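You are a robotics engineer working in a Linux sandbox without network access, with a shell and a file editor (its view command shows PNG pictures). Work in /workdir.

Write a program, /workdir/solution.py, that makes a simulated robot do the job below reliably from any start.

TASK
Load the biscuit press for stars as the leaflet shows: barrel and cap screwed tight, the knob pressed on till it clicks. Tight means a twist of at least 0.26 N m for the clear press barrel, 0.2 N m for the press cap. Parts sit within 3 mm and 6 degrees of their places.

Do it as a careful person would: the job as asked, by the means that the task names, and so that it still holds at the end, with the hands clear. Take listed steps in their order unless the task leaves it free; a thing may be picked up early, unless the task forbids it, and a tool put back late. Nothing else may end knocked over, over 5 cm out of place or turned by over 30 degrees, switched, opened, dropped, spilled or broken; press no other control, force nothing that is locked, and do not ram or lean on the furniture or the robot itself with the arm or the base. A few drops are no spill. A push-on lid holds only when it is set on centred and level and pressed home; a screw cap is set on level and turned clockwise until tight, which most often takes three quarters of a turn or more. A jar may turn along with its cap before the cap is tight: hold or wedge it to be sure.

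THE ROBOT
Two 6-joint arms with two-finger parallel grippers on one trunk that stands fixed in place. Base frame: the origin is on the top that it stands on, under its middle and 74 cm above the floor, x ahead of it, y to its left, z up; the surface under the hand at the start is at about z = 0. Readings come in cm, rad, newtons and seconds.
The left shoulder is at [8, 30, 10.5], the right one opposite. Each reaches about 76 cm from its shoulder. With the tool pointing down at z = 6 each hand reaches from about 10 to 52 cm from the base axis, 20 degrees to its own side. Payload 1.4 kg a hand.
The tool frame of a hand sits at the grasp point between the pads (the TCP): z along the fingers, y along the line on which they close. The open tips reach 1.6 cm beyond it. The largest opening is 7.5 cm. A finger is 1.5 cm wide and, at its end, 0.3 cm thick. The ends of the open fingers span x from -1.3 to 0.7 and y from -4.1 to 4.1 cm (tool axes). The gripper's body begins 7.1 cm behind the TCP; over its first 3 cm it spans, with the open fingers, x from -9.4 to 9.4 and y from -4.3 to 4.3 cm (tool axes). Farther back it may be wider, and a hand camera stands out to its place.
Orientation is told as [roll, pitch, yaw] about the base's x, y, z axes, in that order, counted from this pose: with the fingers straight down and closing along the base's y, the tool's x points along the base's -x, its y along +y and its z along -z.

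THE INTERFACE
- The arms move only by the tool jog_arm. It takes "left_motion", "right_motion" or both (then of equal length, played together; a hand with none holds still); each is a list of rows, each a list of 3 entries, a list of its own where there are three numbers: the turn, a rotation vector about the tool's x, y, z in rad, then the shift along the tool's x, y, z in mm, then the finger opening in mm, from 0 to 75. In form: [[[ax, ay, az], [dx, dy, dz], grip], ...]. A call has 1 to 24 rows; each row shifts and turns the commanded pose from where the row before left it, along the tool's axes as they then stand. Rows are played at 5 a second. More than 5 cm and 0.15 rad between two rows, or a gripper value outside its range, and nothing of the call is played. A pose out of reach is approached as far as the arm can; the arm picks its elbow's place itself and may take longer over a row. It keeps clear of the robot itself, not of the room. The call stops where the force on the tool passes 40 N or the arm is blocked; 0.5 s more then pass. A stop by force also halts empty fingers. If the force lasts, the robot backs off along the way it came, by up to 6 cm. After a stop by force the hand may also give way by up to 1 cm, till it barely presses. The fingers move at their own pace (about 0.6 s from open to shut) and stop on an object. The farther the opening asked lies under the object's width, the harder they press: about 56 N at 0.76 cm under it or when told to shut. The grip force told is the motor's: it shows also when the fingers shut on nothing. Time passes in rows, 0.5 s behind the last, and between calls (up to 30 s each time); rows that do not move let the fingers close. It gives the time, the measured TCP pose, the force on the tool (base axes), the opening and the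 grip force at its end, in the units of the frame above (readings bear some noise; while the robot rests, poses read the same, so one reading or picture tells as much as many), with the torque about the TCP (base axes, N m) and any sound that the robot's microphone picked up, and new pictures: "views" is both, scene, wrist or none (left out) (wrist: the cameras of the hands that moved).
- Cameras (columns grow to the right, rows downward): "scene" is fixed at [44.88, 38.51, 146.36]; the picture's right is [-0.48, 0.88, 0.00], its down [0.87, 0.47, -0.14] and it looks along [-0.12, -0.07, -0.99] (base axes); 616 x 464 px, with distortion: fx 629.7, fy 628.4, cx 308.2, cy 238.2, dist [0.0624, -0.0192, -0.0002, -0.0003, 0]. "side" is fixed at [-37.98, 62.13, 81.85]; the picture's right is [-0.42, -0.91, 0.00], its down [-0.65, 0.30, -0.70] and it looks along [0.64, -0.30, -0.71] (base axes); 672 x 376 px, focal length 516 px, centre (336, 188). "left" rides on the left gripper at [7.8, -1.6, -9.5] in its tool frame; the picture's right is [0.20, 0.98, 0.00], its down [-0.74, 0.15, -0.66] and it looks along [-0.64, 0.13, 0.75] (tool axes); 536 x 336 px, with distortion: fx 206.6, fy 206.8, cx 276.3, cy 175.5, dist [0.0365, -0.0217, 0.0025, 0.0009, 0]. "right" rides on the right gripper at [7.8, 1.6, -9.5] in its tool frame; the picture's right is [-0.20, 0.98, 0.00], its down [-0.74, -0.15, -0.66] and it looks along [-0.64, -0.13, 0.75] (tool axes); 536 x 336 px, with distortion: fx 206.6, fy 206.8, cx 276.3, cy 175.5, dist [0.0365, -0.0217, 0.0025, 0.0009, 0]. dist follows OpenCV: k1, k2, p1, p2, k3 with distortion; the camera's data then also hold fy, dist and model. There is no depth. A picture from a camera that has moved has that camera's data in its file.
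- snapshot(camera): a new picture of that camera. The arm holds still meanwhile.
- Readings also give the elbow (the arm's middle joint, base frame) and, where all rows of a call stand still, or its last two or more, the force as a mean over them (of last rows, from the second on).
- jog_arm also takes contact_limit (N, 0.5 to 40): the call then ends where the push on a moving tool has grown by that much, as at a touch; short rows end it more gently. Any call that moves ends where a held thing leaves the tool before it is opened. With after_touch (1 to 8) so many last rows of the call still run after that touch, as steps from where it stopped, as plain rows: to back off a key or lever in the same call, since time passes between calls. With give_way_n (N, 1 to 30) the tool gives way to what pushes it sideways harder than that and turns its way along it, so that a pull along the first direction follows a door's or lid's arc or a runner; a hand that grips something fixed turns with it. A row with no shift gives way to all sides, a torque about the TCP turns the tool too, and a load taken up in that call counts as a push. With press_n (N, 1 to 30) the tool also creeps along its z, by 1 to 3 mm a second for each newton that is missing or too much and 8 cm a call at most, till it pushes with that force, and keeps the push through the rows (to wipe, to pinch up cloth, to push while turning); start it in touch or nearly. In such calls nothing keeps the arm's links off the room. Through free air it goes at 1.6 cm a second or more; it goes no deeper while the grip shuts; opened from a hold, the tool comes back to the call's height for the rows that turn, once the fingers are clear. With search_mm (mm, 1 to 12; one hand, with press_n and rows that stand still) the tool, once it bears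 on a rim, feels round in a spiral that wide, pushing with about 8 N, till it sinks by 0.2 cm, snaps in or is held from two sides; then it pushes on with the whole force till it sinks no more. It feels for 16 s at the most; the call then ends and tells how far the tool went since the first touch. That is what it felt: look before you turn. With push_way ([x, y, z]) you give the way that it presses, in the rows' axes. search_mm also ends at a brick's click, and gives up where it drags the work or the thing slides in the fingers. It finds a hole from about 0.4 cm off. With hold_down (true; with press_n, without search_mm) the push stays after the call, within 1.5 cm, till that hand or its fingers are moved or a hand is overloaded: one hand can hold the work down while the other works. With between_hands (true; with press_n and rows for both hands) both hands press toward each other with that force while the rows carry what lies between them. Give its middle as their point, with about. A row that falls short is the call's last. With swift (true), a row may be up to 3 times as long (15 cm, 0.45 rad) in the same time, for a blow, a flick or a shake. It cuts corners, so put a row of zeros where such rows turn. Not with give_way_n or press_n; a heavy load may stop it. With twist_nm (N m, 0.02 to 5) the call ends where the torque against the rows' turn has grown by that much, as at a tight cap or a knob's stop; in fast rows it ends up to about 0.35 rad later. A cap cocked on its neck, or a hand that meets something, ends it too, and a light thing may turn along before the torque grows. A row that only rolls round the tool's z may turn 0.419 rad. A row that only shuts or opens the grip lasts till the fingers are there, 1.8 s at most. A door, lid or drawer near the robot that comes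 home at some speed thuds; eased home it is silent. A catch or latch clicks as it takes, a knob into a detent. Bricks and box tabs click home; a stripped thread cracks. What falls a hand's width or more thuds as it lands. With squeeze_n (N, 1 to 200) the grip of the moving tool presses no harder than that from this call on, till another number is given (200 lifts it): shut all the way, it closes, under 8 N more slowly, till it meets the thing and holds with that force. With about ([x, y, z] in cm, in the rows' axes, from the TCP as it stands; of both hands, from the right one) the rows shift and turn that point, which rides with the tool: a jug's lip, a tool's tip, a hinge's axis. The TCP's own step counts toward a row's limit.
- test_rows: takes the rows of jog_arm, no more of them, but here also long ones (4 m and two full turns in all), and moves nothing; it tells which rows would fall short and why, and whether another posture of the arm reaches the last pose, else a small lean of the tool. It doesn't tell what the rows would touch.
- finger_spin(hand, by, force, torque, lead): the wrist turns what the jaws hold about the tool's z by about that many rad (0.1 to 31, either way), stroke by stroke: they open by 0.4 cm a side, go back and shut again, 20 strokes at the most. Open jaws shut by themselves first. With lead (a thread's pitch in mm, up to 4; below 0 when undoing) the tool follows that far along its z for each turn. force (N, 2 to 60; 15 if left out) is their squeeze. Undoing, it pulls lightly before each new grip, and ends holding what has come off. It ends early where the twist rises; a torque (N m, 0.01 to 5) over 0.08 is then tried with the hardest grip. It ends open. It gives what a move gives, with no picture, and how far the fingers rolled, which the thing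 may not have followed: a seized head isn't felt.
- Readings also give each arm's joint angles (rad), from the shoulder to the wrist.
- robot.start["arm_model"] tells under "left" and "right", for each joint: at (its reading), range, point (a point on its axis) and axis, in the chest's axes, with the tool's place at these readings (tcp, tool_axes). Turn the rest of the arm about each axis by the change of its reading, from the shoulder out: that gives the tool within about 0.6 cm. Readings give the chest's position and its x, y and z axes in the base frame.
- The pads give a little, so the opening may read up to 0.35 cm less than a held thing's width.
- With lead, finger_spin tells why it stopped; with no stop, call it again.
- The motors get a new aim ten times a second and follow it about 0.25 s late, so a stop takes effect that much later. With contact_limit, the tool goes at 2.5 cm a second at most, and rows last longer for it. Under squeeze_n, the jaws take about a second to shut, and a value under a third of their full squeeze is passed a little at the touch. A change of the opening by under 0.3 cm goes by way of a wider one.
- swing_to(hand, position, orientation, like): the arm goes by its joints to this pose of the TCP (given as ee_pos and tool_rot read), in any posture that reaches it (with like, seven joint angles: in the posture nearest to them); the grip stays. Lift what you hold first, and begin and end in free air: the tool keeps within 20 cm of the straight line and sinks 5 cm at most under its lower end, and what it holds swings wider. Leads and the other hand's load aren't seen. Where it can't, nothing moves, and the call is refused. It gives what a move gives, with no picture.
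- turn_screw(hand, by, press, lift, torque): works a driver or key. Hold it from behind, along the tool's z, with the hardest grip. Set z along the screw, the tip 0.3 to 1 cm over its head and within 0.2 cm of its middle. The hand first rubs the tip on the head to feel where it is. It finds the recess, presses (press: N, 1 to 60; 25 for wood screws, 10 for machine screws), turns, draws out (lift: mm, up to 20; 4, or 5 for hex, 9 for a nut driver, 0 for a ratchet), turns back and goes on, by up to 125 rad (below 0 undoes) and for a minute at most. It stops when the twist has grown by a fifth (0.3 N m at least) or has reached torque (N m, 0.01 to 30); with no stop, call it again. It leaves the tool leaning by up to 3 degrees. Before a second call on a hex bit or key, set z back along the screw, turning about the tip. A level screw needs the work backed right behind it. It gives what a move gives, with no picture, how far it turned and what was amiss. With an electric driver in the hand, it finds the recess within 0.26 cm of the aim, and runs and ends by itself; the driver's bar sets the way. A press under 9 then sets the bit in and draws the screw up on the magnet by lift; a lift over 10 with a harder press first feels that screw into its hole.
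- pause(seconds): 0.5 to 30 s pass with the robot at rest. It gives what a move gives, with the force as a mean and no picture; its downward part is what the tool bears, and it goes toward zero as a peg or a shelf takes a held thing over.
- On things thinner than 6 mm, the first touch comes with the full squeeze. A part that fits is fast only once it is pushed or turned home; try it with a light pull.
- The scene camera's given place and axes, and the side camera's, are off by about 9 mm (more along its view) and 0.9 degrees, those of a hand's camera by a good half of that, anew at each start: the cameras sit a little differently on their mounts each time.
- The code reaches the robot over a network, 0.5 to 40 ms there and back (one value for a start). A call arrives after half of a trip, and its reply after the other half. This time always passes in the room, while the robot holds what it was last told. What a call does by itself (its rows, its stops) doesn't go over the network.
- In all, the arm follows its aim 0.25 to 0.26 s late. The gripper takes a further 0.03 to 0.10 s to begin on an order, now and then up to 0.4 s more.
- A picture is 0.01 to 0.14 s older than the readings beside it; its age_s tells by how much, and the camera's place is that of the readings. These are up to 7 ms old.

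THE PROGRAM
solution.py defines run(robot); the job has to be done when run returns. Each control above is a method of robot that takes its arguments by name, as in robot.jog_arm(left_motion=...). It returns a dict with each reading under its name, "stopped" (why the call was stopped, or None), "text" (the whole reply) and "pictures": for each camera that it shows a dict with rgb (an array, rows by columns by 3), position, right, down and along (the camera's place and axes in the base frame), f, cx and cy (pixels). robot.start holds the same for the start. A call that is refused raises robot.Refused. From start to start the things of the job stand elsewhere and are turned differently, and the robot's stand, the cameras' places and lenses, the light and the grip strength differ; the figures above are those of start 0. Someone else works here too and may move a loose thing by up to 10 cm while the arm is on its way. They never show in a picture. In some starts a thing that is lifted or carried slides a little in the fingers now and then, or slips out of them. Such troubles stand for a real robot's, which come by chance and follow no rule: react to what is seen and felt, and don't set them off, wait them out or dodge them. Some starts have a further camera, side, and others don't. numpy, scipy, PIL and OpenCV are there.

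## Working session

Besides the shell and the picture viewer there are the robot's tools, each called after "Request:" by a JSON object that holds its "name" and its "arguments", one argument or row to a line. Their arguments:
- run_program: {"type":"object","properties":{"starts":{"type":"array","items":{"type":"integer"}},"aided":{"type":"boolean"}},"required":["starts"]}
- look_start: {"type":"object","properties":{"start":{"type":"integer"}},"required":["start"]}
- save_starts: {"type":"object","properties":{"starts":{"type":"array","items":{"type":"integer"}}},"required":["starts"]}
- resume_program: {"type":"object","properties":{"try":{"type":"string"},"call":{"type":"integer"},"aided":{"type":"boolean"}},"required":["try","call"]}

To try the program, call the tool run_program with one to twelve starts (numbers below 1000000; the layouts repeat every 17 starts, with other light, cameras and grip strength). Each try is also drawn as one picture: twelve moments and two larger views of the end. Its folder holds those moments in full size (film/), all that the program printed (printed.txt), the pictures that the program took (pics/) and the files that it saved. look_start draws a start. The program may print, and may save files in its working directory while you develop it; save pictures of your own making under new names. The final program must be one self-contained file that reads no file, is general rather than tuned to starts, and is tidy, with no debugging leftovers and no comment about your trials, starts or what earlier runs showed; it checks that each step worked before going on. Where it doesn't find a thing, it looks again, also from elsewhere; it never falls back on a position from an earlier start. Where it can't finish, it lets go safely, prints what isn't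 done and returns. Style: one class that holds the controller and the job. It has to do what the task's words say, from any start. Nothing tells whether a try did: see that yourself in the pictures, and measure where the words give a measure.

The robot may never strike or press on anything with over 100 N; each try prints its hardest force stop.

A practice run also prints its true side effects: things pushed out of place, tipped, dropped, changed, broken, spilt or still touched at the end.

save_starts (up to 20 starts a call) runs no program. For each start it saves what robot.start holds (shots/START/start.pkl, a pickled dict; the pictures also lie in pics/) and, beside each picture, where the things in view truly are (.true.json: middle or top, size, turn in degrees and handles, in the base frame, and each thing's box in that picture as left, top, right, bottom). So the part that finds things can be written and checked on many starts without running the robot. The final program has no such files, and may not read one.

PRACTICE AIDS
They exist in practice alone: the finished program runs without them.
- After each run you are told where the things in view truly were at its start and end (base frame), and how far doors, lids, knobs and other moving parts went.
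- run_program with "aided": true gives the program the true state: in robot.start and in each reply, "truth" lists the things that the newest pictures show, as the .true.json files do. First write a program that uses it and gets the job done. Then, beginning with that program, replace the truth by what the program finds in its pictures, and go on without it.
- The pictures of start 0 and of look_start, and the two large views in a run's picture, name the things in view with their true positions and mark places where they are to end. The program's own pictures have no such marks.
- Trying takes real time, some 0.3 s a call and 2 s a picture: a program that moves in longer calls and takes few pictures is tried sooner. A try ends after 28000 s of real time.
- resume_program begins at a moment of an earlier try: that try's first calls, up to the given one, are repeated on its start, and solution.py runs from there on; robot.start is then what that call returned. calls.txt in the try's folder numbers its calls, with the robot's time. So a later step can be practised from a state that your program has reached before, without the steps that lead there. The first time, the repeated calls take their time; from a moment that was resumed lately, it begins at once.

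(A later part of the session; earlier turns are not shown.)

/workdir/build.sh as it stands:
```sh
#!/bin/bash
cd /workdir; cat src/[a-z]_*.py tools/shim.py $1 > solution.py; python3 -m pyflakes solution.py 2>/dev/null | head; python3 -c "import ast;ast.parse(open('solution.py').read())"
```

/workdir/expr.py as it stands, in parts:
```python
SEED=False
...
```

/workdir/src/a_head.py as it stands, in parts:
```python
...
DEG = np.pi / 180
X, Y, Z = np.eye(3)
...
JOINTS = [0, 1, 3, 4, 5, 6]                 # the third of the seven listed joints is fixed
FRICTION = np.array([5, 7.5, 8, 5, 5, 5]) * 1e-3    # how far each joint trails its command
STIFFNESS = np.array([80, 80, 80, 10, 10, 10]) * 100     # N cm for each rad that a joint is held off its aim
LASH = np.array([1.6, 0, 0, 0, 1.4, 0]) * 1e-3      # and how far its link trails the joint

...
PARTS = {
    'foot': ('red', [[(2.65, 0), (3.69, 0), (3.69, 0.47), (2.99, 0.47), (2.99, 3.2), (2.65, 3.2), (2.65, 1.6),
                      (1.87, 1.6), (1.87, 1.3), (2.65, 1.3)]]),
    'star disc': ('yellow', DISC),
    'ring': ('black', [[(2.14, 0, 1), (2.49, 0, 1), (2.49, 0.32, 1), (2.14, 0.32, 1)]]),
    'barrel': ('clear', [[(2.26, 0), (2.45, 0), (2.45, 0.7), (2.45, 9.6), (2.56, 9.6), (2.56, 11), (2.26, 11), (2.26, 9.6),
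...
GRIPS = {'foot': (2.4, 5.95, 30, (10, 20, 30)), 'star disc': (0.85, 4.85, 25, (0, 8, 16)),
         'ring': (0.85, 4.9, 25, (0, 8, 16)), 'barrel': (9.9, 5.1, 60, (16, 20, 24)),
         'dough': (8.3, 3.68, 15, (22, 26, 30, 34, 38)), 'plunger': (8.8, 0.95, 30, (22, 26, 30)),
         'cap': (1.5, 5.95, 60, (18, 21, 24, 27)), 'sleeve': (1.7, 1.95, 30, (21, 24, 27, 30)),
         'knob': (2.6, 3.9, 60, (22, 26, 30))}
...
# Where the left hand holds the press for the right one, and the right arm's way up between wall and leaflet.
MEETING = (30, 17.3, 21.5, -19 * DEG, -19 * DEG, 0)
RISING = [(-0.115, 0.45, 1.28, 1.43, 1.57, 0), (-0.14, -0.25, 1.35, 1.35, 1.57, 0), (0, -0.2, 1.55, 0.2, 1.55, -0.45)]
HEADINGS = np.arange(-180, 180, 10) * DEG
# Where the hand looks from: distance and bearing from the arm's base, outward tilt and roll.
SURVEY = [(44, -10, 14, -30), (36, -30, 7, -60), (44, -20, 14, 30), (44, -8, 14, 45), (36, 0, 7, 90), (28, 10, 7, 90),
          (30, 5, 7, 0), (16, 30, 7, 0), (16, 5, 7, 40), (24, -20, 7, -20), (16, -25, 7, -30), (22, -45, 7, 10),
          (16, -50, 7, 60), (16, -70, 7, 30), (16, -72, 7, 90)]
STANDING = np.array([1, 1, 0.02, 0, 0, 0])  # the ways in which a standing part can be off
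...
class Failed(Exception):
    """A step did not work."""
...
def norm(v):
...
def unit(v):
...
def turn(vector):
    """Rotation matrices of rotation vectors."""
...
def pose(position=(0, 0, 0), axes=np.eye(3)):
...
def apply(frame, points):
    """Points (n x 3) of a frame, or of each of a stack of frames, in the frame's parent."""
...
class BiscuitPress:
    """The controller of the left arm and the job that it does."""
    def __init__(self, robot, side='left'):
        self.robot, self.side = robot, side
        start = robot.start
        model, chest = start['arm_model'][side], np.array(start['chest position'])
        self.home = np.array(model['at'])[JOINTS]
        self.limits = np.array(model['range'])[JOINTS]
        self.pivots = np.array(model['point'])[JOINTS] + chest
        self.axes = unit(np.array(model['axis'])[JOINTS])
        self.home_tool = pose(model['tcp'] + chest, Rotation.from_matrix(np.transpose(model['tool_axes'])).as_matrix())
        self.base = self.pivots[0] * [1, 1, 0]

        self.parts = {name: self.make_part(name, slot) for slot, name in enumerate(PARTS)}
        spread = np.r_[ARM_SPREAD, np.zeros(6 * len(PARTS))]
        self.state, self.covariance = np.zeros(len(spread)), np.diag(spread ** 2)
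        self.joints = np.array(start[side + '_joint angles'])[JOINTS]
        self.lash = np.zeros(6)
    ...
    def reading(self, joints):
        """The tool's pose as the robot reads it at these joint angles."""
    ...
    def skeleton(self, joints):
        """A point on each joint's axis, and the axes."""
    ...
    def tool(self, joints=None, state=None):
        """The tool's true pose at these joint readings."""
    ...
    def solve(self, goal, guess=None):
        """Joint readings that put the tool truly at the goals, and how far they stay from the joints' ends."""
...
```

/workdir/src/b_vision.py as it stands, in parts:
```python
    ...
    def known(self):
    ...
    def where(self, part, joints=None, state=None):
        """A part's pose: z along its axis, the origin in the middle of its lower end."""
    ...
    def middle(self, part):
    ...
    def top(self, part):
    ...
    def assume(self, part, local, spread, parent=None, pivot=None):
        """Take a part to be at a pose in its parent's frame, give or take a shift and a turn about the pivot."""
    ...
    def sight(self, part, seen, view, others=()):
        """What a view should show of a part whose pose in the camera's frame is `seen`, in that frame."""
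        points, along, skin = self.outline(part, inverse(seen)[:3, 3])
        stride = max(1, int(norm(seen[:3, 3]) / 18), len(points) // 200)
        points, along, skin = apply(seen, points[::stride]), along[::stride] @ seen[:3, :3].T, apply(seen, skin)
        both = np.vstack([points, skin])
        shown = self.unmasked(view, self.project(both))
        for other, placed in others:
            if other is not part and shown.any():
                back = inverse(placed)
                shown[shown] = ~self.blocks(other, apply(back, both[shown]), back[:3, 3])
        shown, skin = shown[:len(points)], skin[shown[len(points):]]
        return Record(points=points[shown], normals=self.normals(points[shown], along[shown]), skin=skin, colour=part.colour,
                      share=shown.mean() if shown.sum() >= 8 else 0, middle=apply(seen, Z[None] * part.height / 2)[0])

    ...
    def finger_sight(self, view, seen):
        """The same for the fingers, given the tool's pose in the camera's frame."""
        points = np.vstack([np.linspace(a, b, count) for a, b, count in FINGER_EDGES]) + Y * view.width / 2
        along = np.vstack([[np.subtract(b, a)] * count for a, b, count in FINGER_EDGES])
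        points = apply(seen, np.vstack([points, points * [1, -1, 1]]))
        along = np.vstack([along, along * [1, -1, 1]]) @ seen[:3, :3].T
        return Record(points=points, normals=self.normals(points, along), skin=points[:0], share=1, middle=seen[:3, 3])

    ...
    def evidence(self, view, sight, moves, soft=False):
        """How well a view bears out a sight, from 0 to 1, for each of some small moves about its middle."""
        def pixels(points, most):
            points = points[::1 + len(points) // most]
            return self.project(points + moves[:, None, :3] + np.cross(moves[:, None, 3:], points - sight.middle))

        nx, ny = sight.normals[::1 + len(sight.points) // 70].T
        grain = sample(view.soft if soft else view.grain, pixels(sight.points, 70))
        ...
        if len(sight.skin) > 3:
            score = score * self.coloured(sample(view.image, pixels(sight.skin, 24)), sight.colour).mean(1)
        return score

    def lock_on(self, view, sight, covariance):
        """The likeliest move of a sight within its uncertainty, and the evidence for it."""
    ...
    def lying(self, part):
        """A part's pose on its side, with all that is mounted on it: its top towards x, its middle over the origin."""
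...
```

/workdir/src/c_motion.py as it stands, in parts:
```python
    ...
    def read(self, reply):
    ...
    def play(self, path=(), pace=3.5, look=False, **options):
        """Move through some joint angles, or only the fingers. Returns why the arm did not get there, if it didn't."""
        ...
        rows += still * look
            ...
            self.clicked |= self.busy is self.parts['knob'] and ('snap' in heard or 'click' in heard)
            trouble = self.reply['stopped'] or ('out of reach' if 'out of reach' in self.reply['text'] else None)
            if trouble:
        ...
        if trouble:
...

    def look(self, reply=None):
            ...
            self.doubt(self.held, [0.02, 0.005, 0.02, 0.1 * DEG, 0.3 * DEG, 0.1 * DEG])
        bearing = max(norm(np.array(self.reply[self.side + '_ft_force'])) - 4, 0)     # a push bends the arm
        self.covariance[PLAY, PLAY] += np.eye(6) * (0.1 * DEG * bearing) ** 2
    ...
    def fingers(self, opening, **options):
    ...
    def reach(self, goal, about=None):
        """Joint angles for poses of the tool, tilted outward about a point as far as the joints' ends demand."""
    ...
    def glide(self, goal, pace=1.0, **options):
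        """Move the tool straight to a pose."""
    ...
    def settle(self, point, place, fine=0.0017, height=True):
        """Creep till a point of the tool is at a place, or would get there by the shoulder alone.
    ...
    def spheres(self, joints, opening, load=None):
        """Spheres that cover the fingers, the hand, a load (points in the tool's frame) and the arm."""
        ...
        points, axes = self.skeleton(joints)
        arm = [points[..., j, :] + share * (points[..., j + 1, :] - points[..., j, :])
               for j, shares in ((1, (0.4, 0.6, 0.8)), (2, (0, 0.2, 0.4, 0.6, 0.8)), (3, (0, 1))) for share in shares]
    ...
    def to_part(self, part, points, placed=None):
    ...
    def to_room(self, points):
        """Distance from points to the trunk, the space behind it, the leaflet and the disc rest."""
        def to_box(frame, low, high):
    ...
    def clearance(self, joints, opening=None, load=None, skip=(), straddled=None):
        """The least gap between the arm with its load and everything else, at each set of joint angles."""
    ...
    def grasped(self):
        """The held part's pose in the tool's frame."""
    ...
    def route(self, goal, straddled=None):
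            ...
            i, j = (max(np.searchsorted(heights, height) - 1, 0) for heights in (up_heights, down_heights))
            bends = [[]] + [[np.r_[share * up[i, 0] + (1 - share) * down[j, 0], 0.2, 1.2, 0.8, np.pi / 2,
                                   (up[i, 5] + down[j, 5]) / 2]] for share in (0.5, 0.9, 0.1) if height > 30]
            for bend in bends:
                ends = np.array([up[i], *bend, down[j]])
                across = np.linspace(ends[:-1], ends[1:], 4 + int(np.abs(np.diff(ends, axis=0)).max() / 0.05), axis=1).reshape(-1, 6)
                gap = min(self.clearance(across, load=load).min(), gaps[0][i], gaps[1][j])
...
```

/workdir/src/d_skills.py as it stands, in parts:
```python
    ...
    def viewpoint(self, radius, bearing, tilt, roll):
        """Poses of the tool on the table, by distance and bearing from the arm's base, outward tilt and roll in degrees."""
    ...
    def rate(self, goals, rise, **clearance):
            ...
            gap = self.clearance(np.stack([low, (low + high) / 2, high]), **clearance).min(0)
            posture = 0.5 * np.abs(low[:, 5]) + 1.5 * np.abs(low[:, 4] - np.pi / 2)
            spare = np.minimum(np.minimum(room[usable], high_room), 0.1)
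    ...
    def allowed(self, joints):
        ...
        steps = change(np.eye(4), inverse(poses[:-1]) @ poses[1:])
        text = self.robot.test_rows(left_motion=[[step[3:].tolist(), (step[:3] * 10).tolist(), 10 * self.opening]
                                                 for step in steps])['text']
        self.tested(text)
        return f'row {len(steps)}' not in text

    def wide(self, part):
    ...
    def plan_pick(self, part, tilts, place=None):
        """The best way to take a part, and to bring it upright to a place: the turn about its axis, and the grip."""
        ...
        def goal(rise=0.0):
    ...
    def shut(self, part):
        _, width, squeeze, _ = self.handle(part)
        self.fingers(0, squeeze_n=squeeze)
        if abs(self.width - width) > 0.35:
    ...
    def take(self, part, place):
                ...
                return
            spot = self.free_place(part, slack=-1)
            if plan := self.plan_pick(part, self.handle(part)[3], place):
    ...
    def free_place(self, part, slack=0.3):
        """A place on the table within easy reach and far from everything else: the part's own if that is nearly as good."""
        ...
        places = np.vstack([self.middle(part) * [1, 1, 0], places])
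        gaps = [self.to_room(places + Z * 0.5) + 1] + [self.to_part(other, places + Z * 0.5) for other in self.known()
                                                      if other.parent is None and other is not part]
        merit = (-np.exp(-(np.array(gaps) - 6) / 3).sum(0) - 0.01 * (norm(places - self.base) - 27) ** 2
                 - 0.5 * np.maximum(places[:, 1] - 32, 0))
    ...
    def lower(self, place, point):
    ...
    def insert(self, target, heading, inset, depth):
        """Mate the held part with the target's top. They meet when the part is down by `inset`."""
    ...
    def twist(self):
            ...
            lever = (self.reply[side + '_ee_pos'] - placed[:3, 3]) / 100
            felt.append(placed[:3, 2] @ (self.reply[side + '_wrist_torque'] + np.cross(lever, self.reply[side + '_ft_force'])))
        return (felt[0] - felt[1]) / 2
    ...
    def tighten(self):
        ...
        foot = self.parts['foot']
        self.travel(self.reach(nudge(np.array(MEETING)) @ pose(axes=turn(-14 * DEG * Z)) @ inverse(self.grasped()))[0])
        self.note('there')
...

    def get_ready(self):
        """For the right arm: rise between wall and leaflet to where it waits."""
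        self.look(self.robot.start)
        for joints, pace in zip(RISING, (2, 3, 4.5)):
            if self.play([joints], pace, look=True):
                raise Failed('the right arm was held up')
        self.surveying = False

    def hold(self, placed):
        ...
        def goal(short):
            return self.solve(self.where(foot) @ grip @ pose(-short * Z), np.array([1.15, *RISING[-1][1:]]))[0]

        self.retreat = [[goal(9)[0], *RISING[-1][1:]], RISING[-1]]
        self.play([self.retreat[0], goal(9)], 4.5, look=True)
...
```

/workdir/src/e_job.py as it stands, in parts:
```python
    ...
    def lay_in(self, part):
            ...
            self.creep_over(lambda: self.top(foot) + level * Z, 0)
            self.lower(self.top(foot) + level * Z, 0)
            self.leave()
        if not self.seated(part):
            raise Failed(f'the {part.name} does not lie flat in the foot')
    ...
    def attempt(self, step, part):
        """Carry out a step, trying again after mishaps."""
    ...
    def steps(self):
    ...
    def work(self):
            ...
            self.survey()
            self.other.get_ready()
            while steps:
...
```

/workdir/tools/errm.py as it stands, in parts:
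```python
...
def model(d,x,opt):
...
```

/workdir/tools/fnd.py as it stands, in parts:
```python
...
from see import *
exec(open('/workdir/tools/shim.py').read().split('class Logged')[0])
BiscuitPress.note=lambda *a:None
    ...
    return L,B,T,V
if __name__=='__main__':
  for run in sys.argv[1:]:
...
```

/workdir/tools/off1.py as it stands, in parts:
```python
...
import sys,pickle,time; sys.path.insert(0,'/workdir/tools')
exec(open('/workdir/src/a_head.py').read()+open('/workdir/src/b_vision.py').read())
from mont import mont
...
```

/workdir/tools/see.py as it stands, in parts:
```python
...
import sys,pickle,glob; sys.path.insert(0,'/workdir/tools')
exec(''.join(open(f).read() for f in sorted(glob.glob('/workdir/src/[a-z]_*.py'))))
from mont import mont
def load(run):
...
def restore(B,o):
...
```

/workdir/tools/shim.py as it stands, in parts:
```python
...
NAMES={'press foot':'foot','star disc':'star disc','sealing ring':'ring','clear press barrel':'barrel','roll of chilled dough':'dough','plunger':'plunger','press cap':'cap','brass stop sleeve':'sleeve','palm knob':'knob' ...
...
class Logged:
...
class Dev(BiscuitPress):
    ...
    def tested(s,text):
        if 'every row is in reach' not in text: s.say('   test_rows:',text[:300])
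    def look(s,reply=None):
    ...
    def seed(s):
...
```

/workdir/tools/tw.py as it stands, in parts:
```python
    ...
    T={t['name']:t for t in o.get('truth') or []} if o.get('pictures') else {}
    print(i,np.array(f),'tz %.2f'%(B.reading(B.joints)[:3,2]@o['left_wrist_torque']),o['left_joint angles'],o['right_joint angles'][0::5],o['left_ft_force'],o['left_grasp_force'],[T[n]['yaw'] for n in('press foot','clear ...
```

View /workdir/out/m.png

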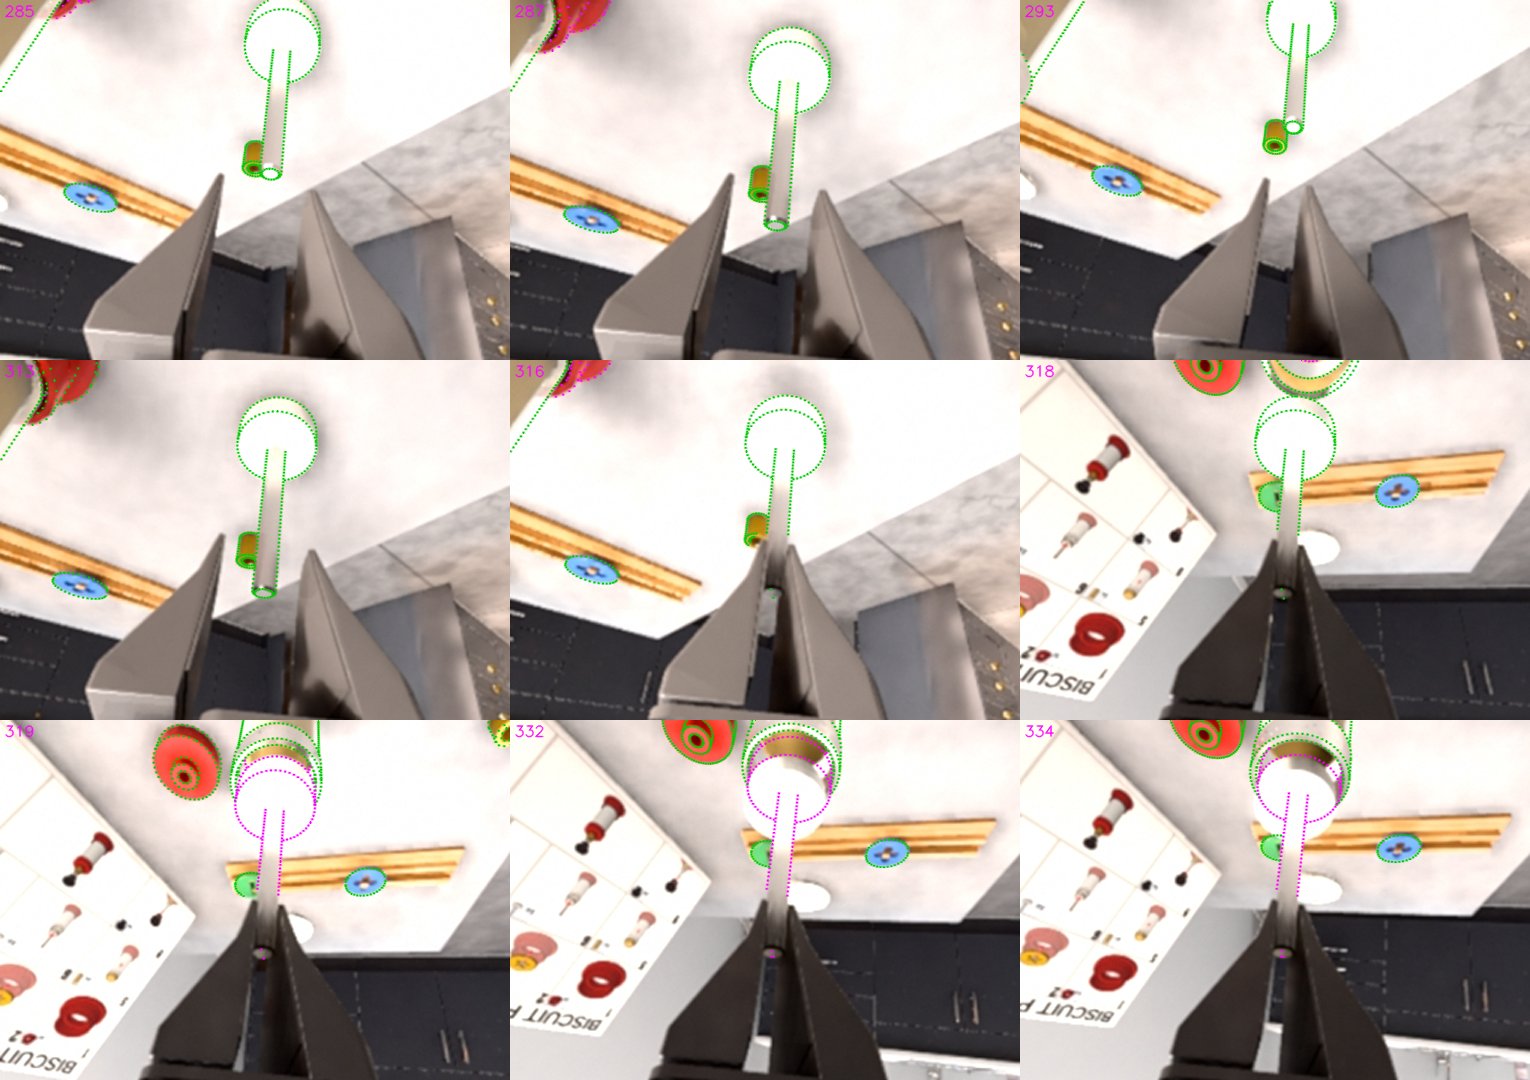

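```bash
cd /workdir; cat > tools/rel.py <<'E'
# rel.py RUNS: estimated offset of disc and ring from the foot's axis at release
import sys; sys.path.insert(0,'/workdir/tools')
from see import *
np.set_printoptions(precision=2,suppress=True,linewidth=220)
for run in sys.argv[1:]:
    L,B=load(run); last=None; hist=[]
    for i,o in enumerate(L):
        if o['call']=='jog_arm' and 'left_motion' in o['kw']:
            B.joints=np.array(o['left_joint angles'])[JOINTS]
        if 'snap' in o and o['snap']['side']=='left':
            was=B.held; restore(B,o)
            if was and was.height<1 and not B.held:
                t=[t for t in o['truth'] if t['name'] in('star disc','sealing ring','press foot')]
                print(run[-7:],was.name,i,hist[-5:],[(x['name'][:4],x['tilt']) for x in t])
        if B.held and B.held.height<1 and o['call']=='jog_arm':
            d=B.where(B.held)[:3,3]-B.top(B.parts['foot']); hist.append('%.2f %.2f %.2f w%.1f'%(*d,o['left_grip_width']))
E
python3 tools/rel.py runs/024_start{1,2,4,5,8}
```

```text
_start1 star disc 60 ['0.06 -0.14 0.86 w4.8', '0.06 -0.14 0.86 w4.8', '0.07 -0.07 0.87 w4.8', '-0.10 0.14 0.52 w4.8', '-0.16 0.13 0.43 w6.4'] [('pres', 0), ('star', 0), ('seal', 0)]
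_start1 ring 78 ['0.07 -0.05 1.18 w4.8', '0.15 -0.11 1.14 w4.8', '0.11 -0.12 1.13 w4.8', '0.13 -0.14 0.78 w4.8', '0.12 -0.04 0.62 w6.4'] [('pres', 0), ('star', 0), ('seal', 16)]
_start2 star disc 45 ['0.01 0.11 0.67 w4.8', '0.23 -0.04 0.71 w4.8', '0.08 -0.05 0.76 w4.8', '-0.04 -0.06 0.54 w4.8', '0.09 -0.03 0.52 w6.4'] [('pres', 0), ('star', 0), ('seal', 0)]
_start2 ring 70 ['0.06 0.07 0.75 w4.9', '0.03 -0.09 0.75 w4.9', '0.11 0.01 0.79 w4.9', '0.04 0.20 0.42 w4.9', '0.04 0.20 0.42 w6.4'] [('pres', 0), ('star', 0), ('seal', 16)]
_start4 star disc 95 ['2.89 0.90 3.09 w4.8', '0.10 0.03 1.44 w4.8', '0.15 0.03 0.70 w4.8', '0.12 -0.02 0.18 w4.8', '0.10 -0.03 0.10 w6.4'] [('pres', 0), ('star', 0), ('seal', 0)]
_start4 ring 116 ['-0.00 0.09 0.97 w4.9', '0.17 0.11 0.95 w4.9', '0.12 0.14 0.95 w4.9', '0.08 0.07 0.68 w4.9', '0.08 0.06 0.68 w6.5'] [('pres', 0), ('star', 0), ('seal', 0)]
_start5 star disc 59 ['-0.07 -0.13 1.55 w4.8', '0.10 -0.03 0.66 w4.8', '-0.00 -0.13 0.66 w4.8', '0.16 0.00 0.54 w4.8', '0.11 0.07 0.44 w6.4'] [('pres', 0), ('star', 0), ('seal', 0)]
_start5 ring 86 ['-0.04 -0.09 1.12 w4.9', '0.08 -0.15 1.10 w4.9', '0.05 -0.11 1.11 w4.9', '0.01 0.04 0.84 w4.9', '0.01 0.04 0.84 w6.5'] [('pres', 0), ('star', 0), ('seal', 0)]
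_start8 star disc 61 ['0.03 -0.08 0.91 w4.8', '0.03 -0.08 0.91 w4.8', '0.06 -0.11 0.91 w4.8', '0.09 0.00 0.75 w4.8', '0.11 -0.04 0.75 w6.4'] [('pres', 0), ('star', 0), ('seal', 0)]
_start8 ring 88 ['0.02 -0.06 1.02 w4.9', '0.15 -0.18 1.00 w4.9', '0.08 -0.08 1.02 w4.9', '-0.12 0.01 0.68 w4.9', '-0.14 0.12 0.62 w6.5'] [('pres', 0), ('star', 0), ('seal', 0)]
```

```bash
cd /workdir; cp -r src /tmp/src_v2; python3 - <<'E'
import re
def sub(f,a,b,n=1):
    s=open('src/'+f).read(); assert s.count(a)==n,(f,a,s.count(a)); open('src/'+f,'w').write(s.replace(a,b))
# A meeting
sub('a_head.py',"MEETING = (30, 17.3, 21.5, -19 * DEG, -19 * DEG, 0)","MEETING = (32, 17.3, 20.2, -22 * DEG, -24 * DEG, 0)")
sub('d_skills.py',"pose(axes=turn(-14 * DEG * Z))","pose(axes=turn(10 * DEG * Z))")
# B right arm
sub('a_head.py',"RISING = [(-0.115, 0.45, 1.28, 1.43, 1.57, 0), (-0.14, -0.25, 1.35, 1.35, 1.57, 0), (0, -0.2, 1.55, 0.2, 1.55, -0.45)]",
 "RISING = np.array([(-0.11, 0.45, 1.28, 1.43, 1.57, 0), (-0.13, -0.25, 1.35, 1.35, 1.57, 0)])\nWAITING = np.array([0, -0.2, 1.55, 0.2, 1.55, -0.45])")
sub('d_skills.py','''    def get_ready(self):
        """For the right arm: rise between wall and leaflet to where it waits."""
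        self.look(self.robot.start)
        for joints, pace in zip(RISING, (2, 3, 4.5)):
            if self.play([joints], pace, look=True):
                raise Failed('the right arm was held up')
        self.surveying = False
''','''    def get_ready(self, leaflet):
        """For the right arm: rise with shut fingers, swerving towards the wall as far as the leaflet demands."""
        self.look(self.robot.start)
        self.fingers(1)
        edge = apply(leaflet, np.array([[-10, 0, 32.5], [10, 0, 32.5]]))[:, 1].min()
        for swerve in (np.clip((self.base[1] + 8 - edge) / 3.6, 0, 1), 0.5):
            if not any(self.play([joints * [swerve, 1, 1, 1, 1, 1]], 2, look=True) for joints in RISING):
                self.play([WAITING], 4.5)
                self.fingers(7.5, look=True)
                self.surveying = False
                return
        raise Failed('the right arm was held up')
''')
sub('d_skills.py',"np.array([1.15, *RISING[-1][1:]])","np.r_[1.15, WAITING[1:]]")
sub('d_skills.py',"self.retreat = [[goal(9)[0], *RISING[-1][1:]], RISING[-1]]","self.retreat = [np.r_[goal(9)[0], WAITING[1:]], WAITING]")
sub('e_job.py',"self.other.get_ready()","self.other.get_ready(self.leaflet)")
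# C elbow
sub('a_head.py',"        self.limits = np.array(model['range'])[JOINTS]\n","        self.limits = np.array(model['range'])[JOINTS]\n        self.limits[2, 0] = STRAIGHTEST\n")
sub('a_head.py',"LASH = np.array(","STRAIGHTEST = 0.5                           # the least bend of the elbow that the arm can be relied on to hold\nELBOW_DROP = (0.4, 0.7, 1.1, 1.6), (6.2, 3.7, 2.2, 0)   # at these bends its housing hangs so far below the model's\nLASH = np.array(")
sub('c_motion.py','''        arm = [points[..., j, :] + share''','''        points[..., 2, 2] -= np.interp(joints[..., 2], *ELBOW_DROP)
        arm = [points[..., j, :] + share''')
sub('d_skills.py',"posture = 0.5 * np.abs(low[:, 5]) + 1.5 * np.abs(low[:, 4] - np.pi / 2)","posture = 0.5 * np.abs(low[:, 5]) + 1.5 * np.abs(low[:, 4] - np.pi / 2) + 4 * np.maximum(0.9 - low[:, 2], 0)")
sub('d_skills.py','''        gaps = [self.to_room(places + Z * 0.5) + 1] + [self.to_part(other, places + Z * 0.5) for other in self.known()
                                                      if other.parent is None and other is not part]
''','''        loose = [other for other in self.known() if other.parent is None and other is not part]
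        gaps = [self.to_room(places + Z * 0.5) + 1] + [self.to_part(other, places + Z * 0.5) for other in loose]
        # The elbow comes low on the way to a far part.
        ways = [self.middle(other) - self.base for other in loose if other.name in GRIPS]
        gaps += [np.abs(np.cross(places - self.base, unit(way))[:, 2]) - 5 for way in ways if norm(way) > 57]
''')
sub('d_skills.py','''        text = self.robot.test_rows(left_motion=[[step[3:].tolist(), (step[:3] * 10).tolist(), 10 * self.opening]
                                                 for step in steps])['text']
        self.tested(text)
        return f'row {len(steps)}' not in text
''','''        reply = self.robot.test_rows(left_motion=[[step[3:].tolist(), (step[:3] * 10).tolist(), 10 * self.opening]
                                                  for step in steps])
        self.tested(reply['text'])
        return str(len(steps)) not in str(reply.get('left hand would fall short', '')).split('(')[0]
''')
# E plunger
sub('a_head.py',"'plunger': (8.8, 0.95, 30, (22, 26, 30))","'plunger': (6.8, 0.95, 45, (22, 26, 30))")
sub('b_vision.py',"share=shown.mean() if shown.sum() >= 8 else 0, middle=apply(seen, Z[None] * part.height / 2)[0])",
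 "share=shown.mean() if shown.sum() >= 8 else 0, middle=apply(seen, Z[None] * part.height / 2)[0],\n                      gain=1.3 if part is self.held and part.colour == 'white' else 1)")
sub('b_vision.py',"skin=points[:0], share=1, middle=seen[:3, 3])","skin=points[:0], share=1, middle=seen[:3, 3], gain=1)")
sub('b_vision.py',"        return score\n\n    def lock_on","        return score * sight.gain\n\n    def lock_on")
sub('e_job.py',"            self.lower(self.top(foot) + level * Z, 0)\n","            self.lower(self.top(foot) + level * Z, 0)\n            self.settle(self.grasped()[:3, 3], self.top(foot) + level * Z, fine=0.0025, height=False)\n")
E
cat > tools/fake.py <<'E'
# kinematic stand-in for the robot: checks planning only.  fake.py N... (N>=100: layout N%17 with shuffled parts)
import sys,os,glob,json,pickle
exec(''.join(open(f).read() for f in sorted(glob.glob('/workdir/src/[a-z]_*.py')))+open('/workdir/tools/shim.py').read())
def things(s):
    T={}
    for f in glob.glob(f'/workdir/shots/{s%17}/pics/*.true.json'):
        for t in json.load(open(f))['things']: T[NAMES.get(t['name'],t['name'])]=t
    if s>=100:
        rng=np.random.default_rng(s); placed=[]
        for n in ('foot','barrel','dough','plunger','cap','sleeve','knob'):
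            while True:
                c=np.array([rng.uniform(2,44),rng.uniform(2,39)])
                if n=='dough' and rng.random()<.5: c=np.array([rng.uniform(58,68),rng.uniform(2,38)])
                if 18<norm(c-[6,30])<67.5 and norm(c)>11 and all(norm(c-p)>8 for p in placed) and not(abs(c[0]-T['disc rest']['centre'][0])<8 and c[1]>2) and c[1]>T['leaflet']['centre'][1]+9.65+7: break
            placed.append(c); T[n]=dict(T[n],centre=[*c,0],tilt=0,foot_top_z=[0,0])
    return T
class Fake:
    class Refused(Exception): pass
    def __init__(s,n):
        s.start=pickle.load(open(f'/workdir/shots/{n%17}/start.pkl','rb')); s.T=things(n); s.start.setdefault('stopped',None); s.start.setdefault('text','')
        s.A={k:Record(B=BiscuitPress(s,k),w=7.5) for k in ('left','right')}; s.t=0; s.calls=0; s.pics=0; s.q3=9
        for a in s.A.values(): a.q=a.B.joints; a.T=a.B.reading(a.q); a.B.limits[2,0]=.35
    def reply(s,text='',pic=False):
        o={'stopped':None,'text':text,'time_s':s.t,'pictures':{},'heard':'snap'}
        for k,a in s.A.items(): o.update({k+'_joint angles':np.insert(a.q,2,0),k+'_grip_width':a.w,k+'_ft_force':np.zeros(3),k+'_wrist_torque':np.zeros(3),k+'_ee_pos':a.T[:3,3],k+'_grasp_force':0})
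        return o
    def jog_arm(s,left_motion=None,right_motion=None,views=None,**kw):
        rows=left_motion or right_motion; a=s.A['left' if left_motion else 'right']
        assert 1<=len(rows)<=24; text=''; s.calls+=1; s.pics+=bool(views)
        for r,d,g in rows:
            assert norm(np.array(r))<=0.15 and norm(np.array(d))<=50 and 0<=g<=75,(r,d,g)
            a.T=a.T@pose(np.array(d)/10,turn(r)); q,room=a.B.solve(a.T,a.q); s.t+=.2
            if room<-1e-3: text='out of reach'; a.q=np.clip(q,*a.B.limits.T); a.T=a.B.reading(a.q); print('  short',room,q); break
            a.q=q; s.q3=min(s.q3,q[2])
            if g: a.w=g/10
            elif 'squeeze_n' in kw:
                f=sys._getframe()
                while f.f_code.co_name not in('shut','hold'): f=f.f_back
                a.w=f.f_locals.get('width',5.95)
        s.t+=.5; return s.reply(text,views)
    def snapshot(s,camera): s.pics+=1; return {'pictures':{}}
    def test_rows(s,left_motion): return {'text':'every row is in reach'}
class Blind(Dev):
    def look(s,reply=None): s.view=Record(shown={n:1 for n in PARTS},joints=s.joints,free=np.ones((336,536),bool))
    def survey(s):
        s.look(); s.robot.truth=s.robot.r.T; s.seed(); t=s.robot.truth['barrel']
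        if t['tilt']>0: s.assume(s.parts['barrel'],pose([*t['centre'][:2],0],turn(Z*t['yaw']*DEG))@s.lying(s.parts['barrel']),STANDING)
        s.glide(pose(Z*3.5)@s.tool()); s.play([s.reach(pose(Z*16.3)@s.viewpoint(*SURVEY[-1]))[0]]); s.picks=[]
    def locate(s,part,views=()): return views
    def pick(s,part,spin,grip):
        super().pick(part,spin,grip); s.picks.append('%s%.0f'%(part.name[:2],np.arccos(-grip[2,2])/DEG))
    def say(s,*a):
        if VERB or 'FAILED' in a[0]: print('   ',*[str(x)[:150] for x in a])
    def checkpoint(s,tag): s.tag=tag
    def twist(s): s.tw=getattr(s,'tw',0)+0.025; return s.tw
VERB=bool(os.environ.get('V')); SEED=False
if __name__=='__main__':
    os.chdir('/tmp'); FRICTION*=0; LASH*=0; STIFFNESS=STIFFNESS*1e6
    for n in map(int,sys.argv[1:]):
        t0=time.time(); f=Fake(n); d=Blind(Logged(f)); d.work()
        print(n,f.calls,f.pics,round(f.t),round(time.time()-t0),d.where(d.parts['foot'])[:2,3],'q3 %.2f'%f.q3,*d.picks,flush=True)
E
./par.sh tools/fake.py $(seq 0 16) | grep -v "is loaded"
```

```text
    [47] FAILED no clear way for the arm F=[0 0 0] w=6.5 ['']
    [50] FAILED no clear way for the arm F=[0 0 0] w=7.5 ['']
    [53] FAILED no clear way for the arm F=[0 0 0] w=7.5 ['']
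    [56] FAILED no clear way for the arm F=[0 0 0] w=7.5 ['']
    [59] FAILED no clear way for the arm F=[0 0 0] w=7.5 ['']
    [62] FAILED no clear way for the arm F=[0 0 0] w=7.5 ['']
Stopped because no clear way for the arm. Not done: barrel, dough, plunger, cap, sleeve, knob.
0 52 30 67 6 [27.94 31.54] q3 0.88 fo10 st0 ri0
1 307 121 450 12 [31.36 17.88] q3 0.56 fo10 st0 ri0 ba16 do55 do22 pl22 ca24 sl24 kn26
2 304 121 447 12 [31.36 17.88] q3 0.57 fo10 st0 ri0 ba16 do55 do22 pl22 ca24 sl24 kn26
3 296 114 438 12 [31.36 17.88] q3 0.60 st0 ri0 ba16 do30 pl22 ca21 sl0 sl24 kn26
4 296 114 440 11 [31.36 17.88] q3 0.73 fo10 st0 ri0 ba16 do22 pl22 ca24 sl24 kn26
5 294 114 446 11 [31.36 17.88] q3 0.87 fo10 st0 ri0 ba16 do22 pl22 ca24 sl24 kn26
6 296 114 432 11 [31.94 31.81] q3 0.61 fo10 st0 ri0 ba16 do34 pl22 ca24 sl24 kn26
7 295 114 437 11 [23.99  8.55] q3 0.53 fo30 st0 ri0 ba16 do38 pl22 ca24 sl24 kn26
8 293 114 444 10 [31.36 17.88] q3 0.75 fo10 st0 ri0 ba16 do26 pl22 ca27 sl24 kn26
9 283 107 425 9 [31.36 17.88] q3 0.74 st0 ri0 ba16 do22 pl22 ca27 sl24 kn26
10 284 107 427 9 [31.36 17.88] q3 0.55 st0 ri0 ba16 do26 pl22 ca24 sl24 kn26
11 296 114 439 10 [31.36 17.88] q3 0.62 fo10 st0 ri0 ba16 do34 pl22 ca24 sl27 kn26
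12 294 114 429 9 [24.7  11.94] q3 0.84 fo10 st0 ri0 ba16 do26 pl22 ca27 sl24 kn26
13 296 114 449 10 [22.72 10.08] q3 0.76 fo10 st0 ri0 ba16 do22 pl22 ca24 sl24 kn26
14 318 128 466 11 [31.36 17.88] q3 0.57 fo10 st0 ri0 ba16 do45 do22 pl22 ca24 sl24 kn0 kn26
15 297 114 441 10 [32.93 31.88] q3 0.60 fo10 st0 ri0 ba16 do38 pl22 ca24 sl24 kn26
16 294 114 446 9 [32.93 31.88] q3 0.55 fo10 st0 ri8 ba16 do38 pl22 ca27 sl24 kn26
```

```bash
cd /workdir; cat > /tmp/d0.py <<'E'
import sys; sys.argv=['x']; exec(open('/workdir/tools/fake.py').read().split("if __name__")[0])
os.chdir('/tmp'); FRICTION*=0; LASH*=0; STIFFNESS=STIFFNESS*1e6
f=Fake(0); d=Blind(Logged(f)); d.survey(); 
print(f.T['barrel'])
for n,st in d.steps()[:3]: d.attempt(st,d.parts[n])
b=d.parts['barrel']; print(d.where(b))
print(d.plan_pick(b,GRIPS['barrel'][3],d.top(d.parts['foot'])))
spot=d.free_place(b,-1); print(spot)
plan=d.plan_pick(b,range(0,80,5),spot); print(plan)
plan=plan or d.plan_pick(b,(-90,-80,-100)); print(plan)
T=d.where(b)@plan[0]@plan[1]; print(T)
for rise in (0,2,4,6,8,10,14,18,22):
    q,ok=d.reach(pose(Z*rise)@T); c,r=d.spheres(q,7.5); g=d.to_room(c)-r; print(rise,q,ok,d.clearance(q,7.5),d.clearance(q,7.5,straddled=b),g.argmin(),g.min(),c[g.argmin()])
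E
python3 /tmp/d0.py
```

```text
{'name': 'clear press barrel', 'centre': [-5.9, 12.7, 2.5], 'size': [5.2, 5.2, 11.0], 'yaw': 130.0, 'tilt': 90, 'foot_top_z': [-0.6, 5.6]}
[[-0.01 -0.77 -0.64 -2.36]
 [ 0.01 -0.64  0.77  8.49]
 [-1.    0.    0.01  2.45]
 [ 0.    0.    0.    1.  ]]
None
[-5.9 12.7  0. ]
(array([[1., 0., 0., 0.],
       [0., 1., 0., 0.],
       [0., 0., 1., 0.],
       [0., 0., 0., 1.]]), array([[-0.57,  0.  ,  0.82, -0.61],
       [ 0.  ,  1.  ,  0.  ,  0.  ],
       [-0.82,  0.  , -0.57, 10.08],
       [ 0.  ,  0.  ,  0.  ,  1.  ]]))
(array([[1., 0., 0., 0.],
       [0., 1., 0., 0.],
       [0., 0., 1., 0.],
       [0., 0., 0., 1.]]), array([[-0.57,  0.  ,  0.82, -0.61],
       [ 0.  ,  1.  ,  0.  ,  0.  ],
       [-0.82,  0.  , -0.57, 10.08],
       [ 0.  ,  0.  ,  0.  ,  1.  ]]))
[[ 0.53 -0.77  0.36 -8.84]
 [-0.63 -0.64 -0.43 16.2 ]
 [ 0.56  0.   -0.83  3.19]
 [ 0.    0.    0.    1.  ]]
0 [ 2.98  0.14  2.31  1.02  2.08 -0.95] True 1.190134766667111 1.959755249038969 9 1.959755249038969 [-12.95  14.33   5.15]
2 [ 2.98  0.1   2.27  1.11  2.08 -0.95] True 1.326882499999716 1.9597552187820924 9 1.9597552187820924 [-12.95  14.33   7.15]
4 [ 2.98  0.06  2.23  1.19  2.08 -0.95] True 1.9597552098703872 1.9597552098703872 9 1.9597552098703872 [-12.95  14.33   9.15]
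6 [ 2.98  0.02  2.17  1.28  2.08 -0.95] True 1.9597552079632536 1.9597552079632536 9 1.9597552079632536 [-12.95  14.33  11.15]
8 [ 2.98 -0.01  2.12  1.36  2.08 -0.95] True 1.9597552079132865 1.9597552079132865 9 1.9597552079132865 [-12.95  14.33  13.15]
10 [ 2.98 -0.03  2.06  1.45  2.08 -0.95] True 1.9638773759072006 1.9638773759072006 9 1.9638773759072006 [-12.95  14.33  15.15]
14 [ 2.98 -0.05  1.92  1.61  2.08 -0.95] False 2.63089071085451 2.63089071085451 2 2.63089071085451 [-11.73  13.53  15.63]
18 [ 2.98 -0.04  1.75  1.77  2.08 -0.95] False 4.0 4.0 2 5.196304899792908 [-11.73  13.53  19.63]
22 [ 2.98 -0.02  1.57  1.93  2.08 -0.95] False 4.0 4.0 2 8.870270562885686 [-11.73  13.53  23.63]
```

View /workdir/start0/pics/000_scene.png

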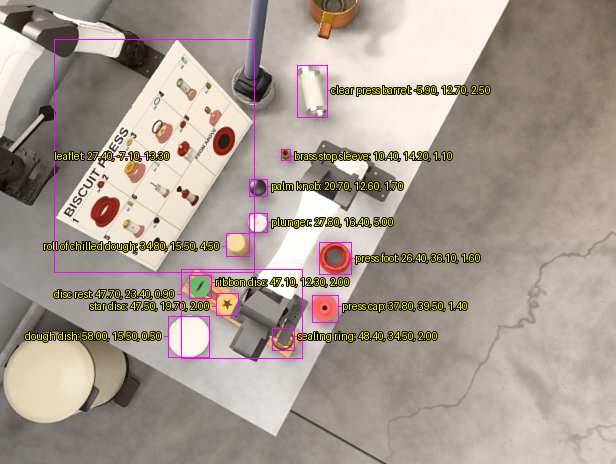

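```bash
cd /workdir; cat >> /tmp/d0.py <<'E'
for q in ([0,.2,1.2,.8,1.57,0],[0,-.7,1.6,1.3,1.57,0],[0,-.9,1.5,1.3,1.57,0],[0,-.9,1.8,1.3,1.57,0],[0,-.7,1.5,1.5,1.57,0]):
    q=np.array(q); c,r=d.spheres(q,7.5); print(q,d.tool(q)[:3,3]-d.base,(norm((c-d.base)[:,:2])+r).max(),d.clearance(q,7.5),d.skeleton(q)[0][2])
print(d.joints)
E
python3 /tmp/d0.py | tail -6
```

```text
[0.   0.2  1.2  0.8  1.57 0.  ] [47.21 -0.01 28.77] 49.107965005461324 4.0 [13.24 30.01 36.4 ]
[ 0.   -0.7   1.6   1.3   1.57  0.  ] [17.29 -0.01 32.94] 19.435053338589043 4.0 [-9.01 30.01 30.72]
[ 0.   -0.9   1.5   1.3   1.57  0.  ] [11.52 -0.01 38.6 ] 22.486994538548537 4.0 [-12.69  30.01  26.93]
[ 0.   -0.9   1.8   1.3   1.57  0.  ] [13.62 -0.01 29.15] 22.486994538548533 4.0 [-12.69  30.01  26.93]
[ 0.   -0.7   1.5   1.5   1.57  0.  ] [13.37 -0.01 32.79] 18.81388050824594 4.0 [-9.01 30.01 30.72]
[-0.06 -0.02  2.03  1.14  1.57 -0.06]
```

```bash
cd /workdir; cat > /tmp/sub.py <<'E'
def sub(f,a,b,n=1):
    s=open('/workdir/src/'+f).read(); assert s.count(a)==n,(f,a,s.count(a)); open('/workdir/src/'+f,'w').write(s.replace(a,b))
E
python3 - <<'E'
exec(open('/tmp/sub.py').read())
sub('c_motion.py','''            bends = [[]] + [[np.r_[share * up[i, 0] + (1 - share) * down[j, 0], 0.2, 1.2, 0.8, np.pi / 2,
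                                   (up[i, 5] + down[j, 5]) / 2]] for share in (0.5, 0.9, 0.1) if height > 30]
            for bend in bends:
                ends = np.array([up[i], *bend, down[j]])
''','''            for shares, posture in DETOURS[:1 if height < 31 else None]:
                ends = up[i] + np.outer([0, *shares, 1], down[j] - up[i])
                ends[1:-1, 1:5] = posture
''')
sub('a_head.py',"HEADINGS = ","""# Ways across the table: direct, or at some shares of the way with the arm raised or folded.
RAISED, FOLDED = (0.2, 1.2, 0.8, 1.57), (-0.7, 1.6, 1.3, 1.57)
DETOURS = [((), RAISED), ((0.5,), RAISED), ((0.1,), RAISED), ((0.9,), RAISED), ((0.1, 0.9), FOLDED), ((0, 1), FOLDED)]
HEADINGS = """)
sub('d_skills.py',"spot = self.free_place(part, slack=-1)","spot = self.free_place(part, slack=-np.inf)")
E
./par.sh tools/fake.py 0 $(seq 100 139) | grep -v "is loaded"
```

```text
100 285 107 417 9 [31.94 31.81] q3 0.78 st0 ri0 ba16 do22 pl22 ca24 sl24 kn26
0 305 121 454 11 [31.36 17.88] q3 0.88 fo10 st0 ri0 ba55 ba16 do26 pl22 ca24 sl24 kn26
101 293 114 437 11 [32.93 31.88] q3 0.53 fo10 st0 ri0 ba16 do38 pl22 ca24 sl24 kn26
102 295 114 436 10 [30.94 31.75] q3 0.81 fo10 st0 ri0 ba16 do22 pl22 ca24 sl24 kn26
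103 283 107 424 9 [31.36 17.88] q3 0.56 st0 ri0 ba16 do34 pl22 ca27 sl24 kn26
104 294 114 444 11 [31.36 17.88] q3 0.57 fo10 st0 ri0 ba16 do38 pl22 ca27 sl24 kn26
105 292 114 434 9 [31.36 17.88] q3 0.74 fo10 st0 ri0 ba16 do26 pl22 ca27 sl24 kn26
106 290 107 438 9 [31.36 17.88] q3 0.61 st0 ri0 ba16 do34 pl22 ca24 sl24 kn26
107 284 107 418 8 [30.03 23.11] q3 0.56 st0 ri0 ba16 do30 pl22 ca24 sl24 kn26
108 295 114 434 9 [31.36 17.88] q3 0.81 fo10 st0 ri0 ba16 do22 pl22 ca24 sl24 kn26
109 296 114 444 9 [31.36 17.88] q3 0.61 fo10 st0 ri0 ba16 do38 pl22 ca27 sl24 kn26
110 296 114 443 10 [31.36 17.88] q3 0.53 fo10 st0 ri0 ba16 do38 pl22 ca24 sl27 kn26
111 303 121 444 11 [34.56 24.96] q3 0.61 fo10 st0 ri0 ba16 do45 do22 pl22 ca24 sl24 kn26
112 304 121 443 10 [31.36 17.88] q3 0.55 fo10 st0 ri0 ba16 do45 do26 pl22 ca24 sl24 kn26
113 296 114 452 8 [31.36 17.88] q3 0.74 fo10 st0 ri0 ba16 do22 pl22 ca27 sl24 kn30
114 305 121 448 9 [31.36 17.88] q3 0.53 fo10 st0 ri0 ba16 do45 do22 pl22 ca24 sl24 kn26
115 295 114 435 8 [31.36 17.88] q3 0.61 fo10 st0 ri0 ba16 do38 pl22 ca24 sl24 kn26
116 293 114 444 9 [31.36 17.88] q3 0.56 fo20 st16 ri8 ba16 do38 pl22 ca27 sl24 kn26
117 293 114 432 10 [31.94 31.81] q3 0.79 fo10 st0 ri0 ba16 do22 pl22 ca27 sl24 kn26
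118 291 114 435 9 [24.    8.55] q3 0.81 fo10 st0 ri0 ba16 do26 pl22 ca27 sl24 kn26
119 304 121 448 11 [32.93 31.89] q3 0.64 fo10 st0 ri0 ba16 do50 do22 pl22 ca24 sl27 kn26
120 295 114 437 10 [22.71 10.09] q3 0.59 fo10 st0 ri0 ba16 do38 pl22 ca24 sl24 kn26
121 296 114 440 10 [32.95 31.89] q3 0.56 fo10 st0 ri0 ba16 do38 pl22 ca24 sl24 kn26
122 286 109 424 9 [31.36 17.88] q3 0.83 st0 ri0 ba16 do22 pl22 ca27 sl24 kn26
123 288 109 432 8 [24.71 11.93] q3 0.73 st0 ri0 ba16 do22 pl22 ca27 sl24 kn26
124 285 107 418 8 [30.94 31.74] q3 0.57 st0 ri0 ba16 do26 pl22 ca24 sl24 kn26
125 296 114 441 9 [32.93 31.88] q3 0.52 fo10 st0 ri0 ba16 do38 pl22 ca24 sl24 kn26
126 305 121 446 10 [31.93 31.81] q3 0.61 fo10 st0 ri0 ba16 do45 do22 pl22 ca24 sl24 kn26
127 295 114 435 10 [33.94 31.94] q3 0.79 fo10 st0 ri0 ba16 do22 pl22 ca24 sl24 kn26
128 307 121 463 11 [31.36 17.88] q3 0.56 fo10 st0 ri0 ba16 do50 do22 pl22 ca24 sl24 kn26
129 294 114 432 10 [29.93 31.68] q3 0.60 fo10 st0 ri0 ba16 do30 pl22 ca24 sl27 kn30
130 296 114 436 10 [31.36 17.88] q3 0.69 fo30 st0 ri8 ba16 do22 pl22 ca24 sl30 kn26
131 308 121 455 10 [32.93 31.88] q3 0.57 fo20 st0 ri0 ba16 do45 do22 pl22 ca24 sl24 kn26
132 297 114 442 9 [34.94 32.02] q3 0.76 fo10 st0 ri0 ba16 do22 pl22 ca24 sl24 kn26
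133 293 114 432 8 [32.92 31.88] q3 0.60 fo10 st0 ri0 ba16 do22 pl22 ca24 sl24 kn26
    [291] FAILED no clear way for the arm F=[0 0 0] w=1.95 ['']
134 297 115 439 8 [31.36 17.88] q3 0.52 fo10 st0 ri0 ba16 do38 pl30 ca24 sl24 kn26
135 283 107 422 7 [31.36 17.88] q3 0.81 st0 ri0 ba16 do22 pl22 ca24 sl24 kn26
136 287 107 416 7 [31.36 17.88] q3 0.86 st0 ri0 ba16 do22 pl22 ca24 sl27 kn26
137 297 114 434 8 [31.36 17.88] q3 0.57 fo10 st0 ri0 ba16 do38 pl22 ca24 sl24 kn26
138 303 121 450 9 [31.96 31.82] q3 0.57 fo10 st0 ri0 ba16 do45 do22 pl22 ca24 sl24 kn26
139 304 121 453 9 [31.93 31.81] q3 0.60 fo10 st0 ri0 ba16 do55 do22 pl22 ca24 sl24 kn26
```

```bash
cd /workdir; ./build.sh exp8.py; tail -3 solution.py; grep -c "" solution.py
```

```text
SEED=False
def experiment(d):
    d.work()
1601
```

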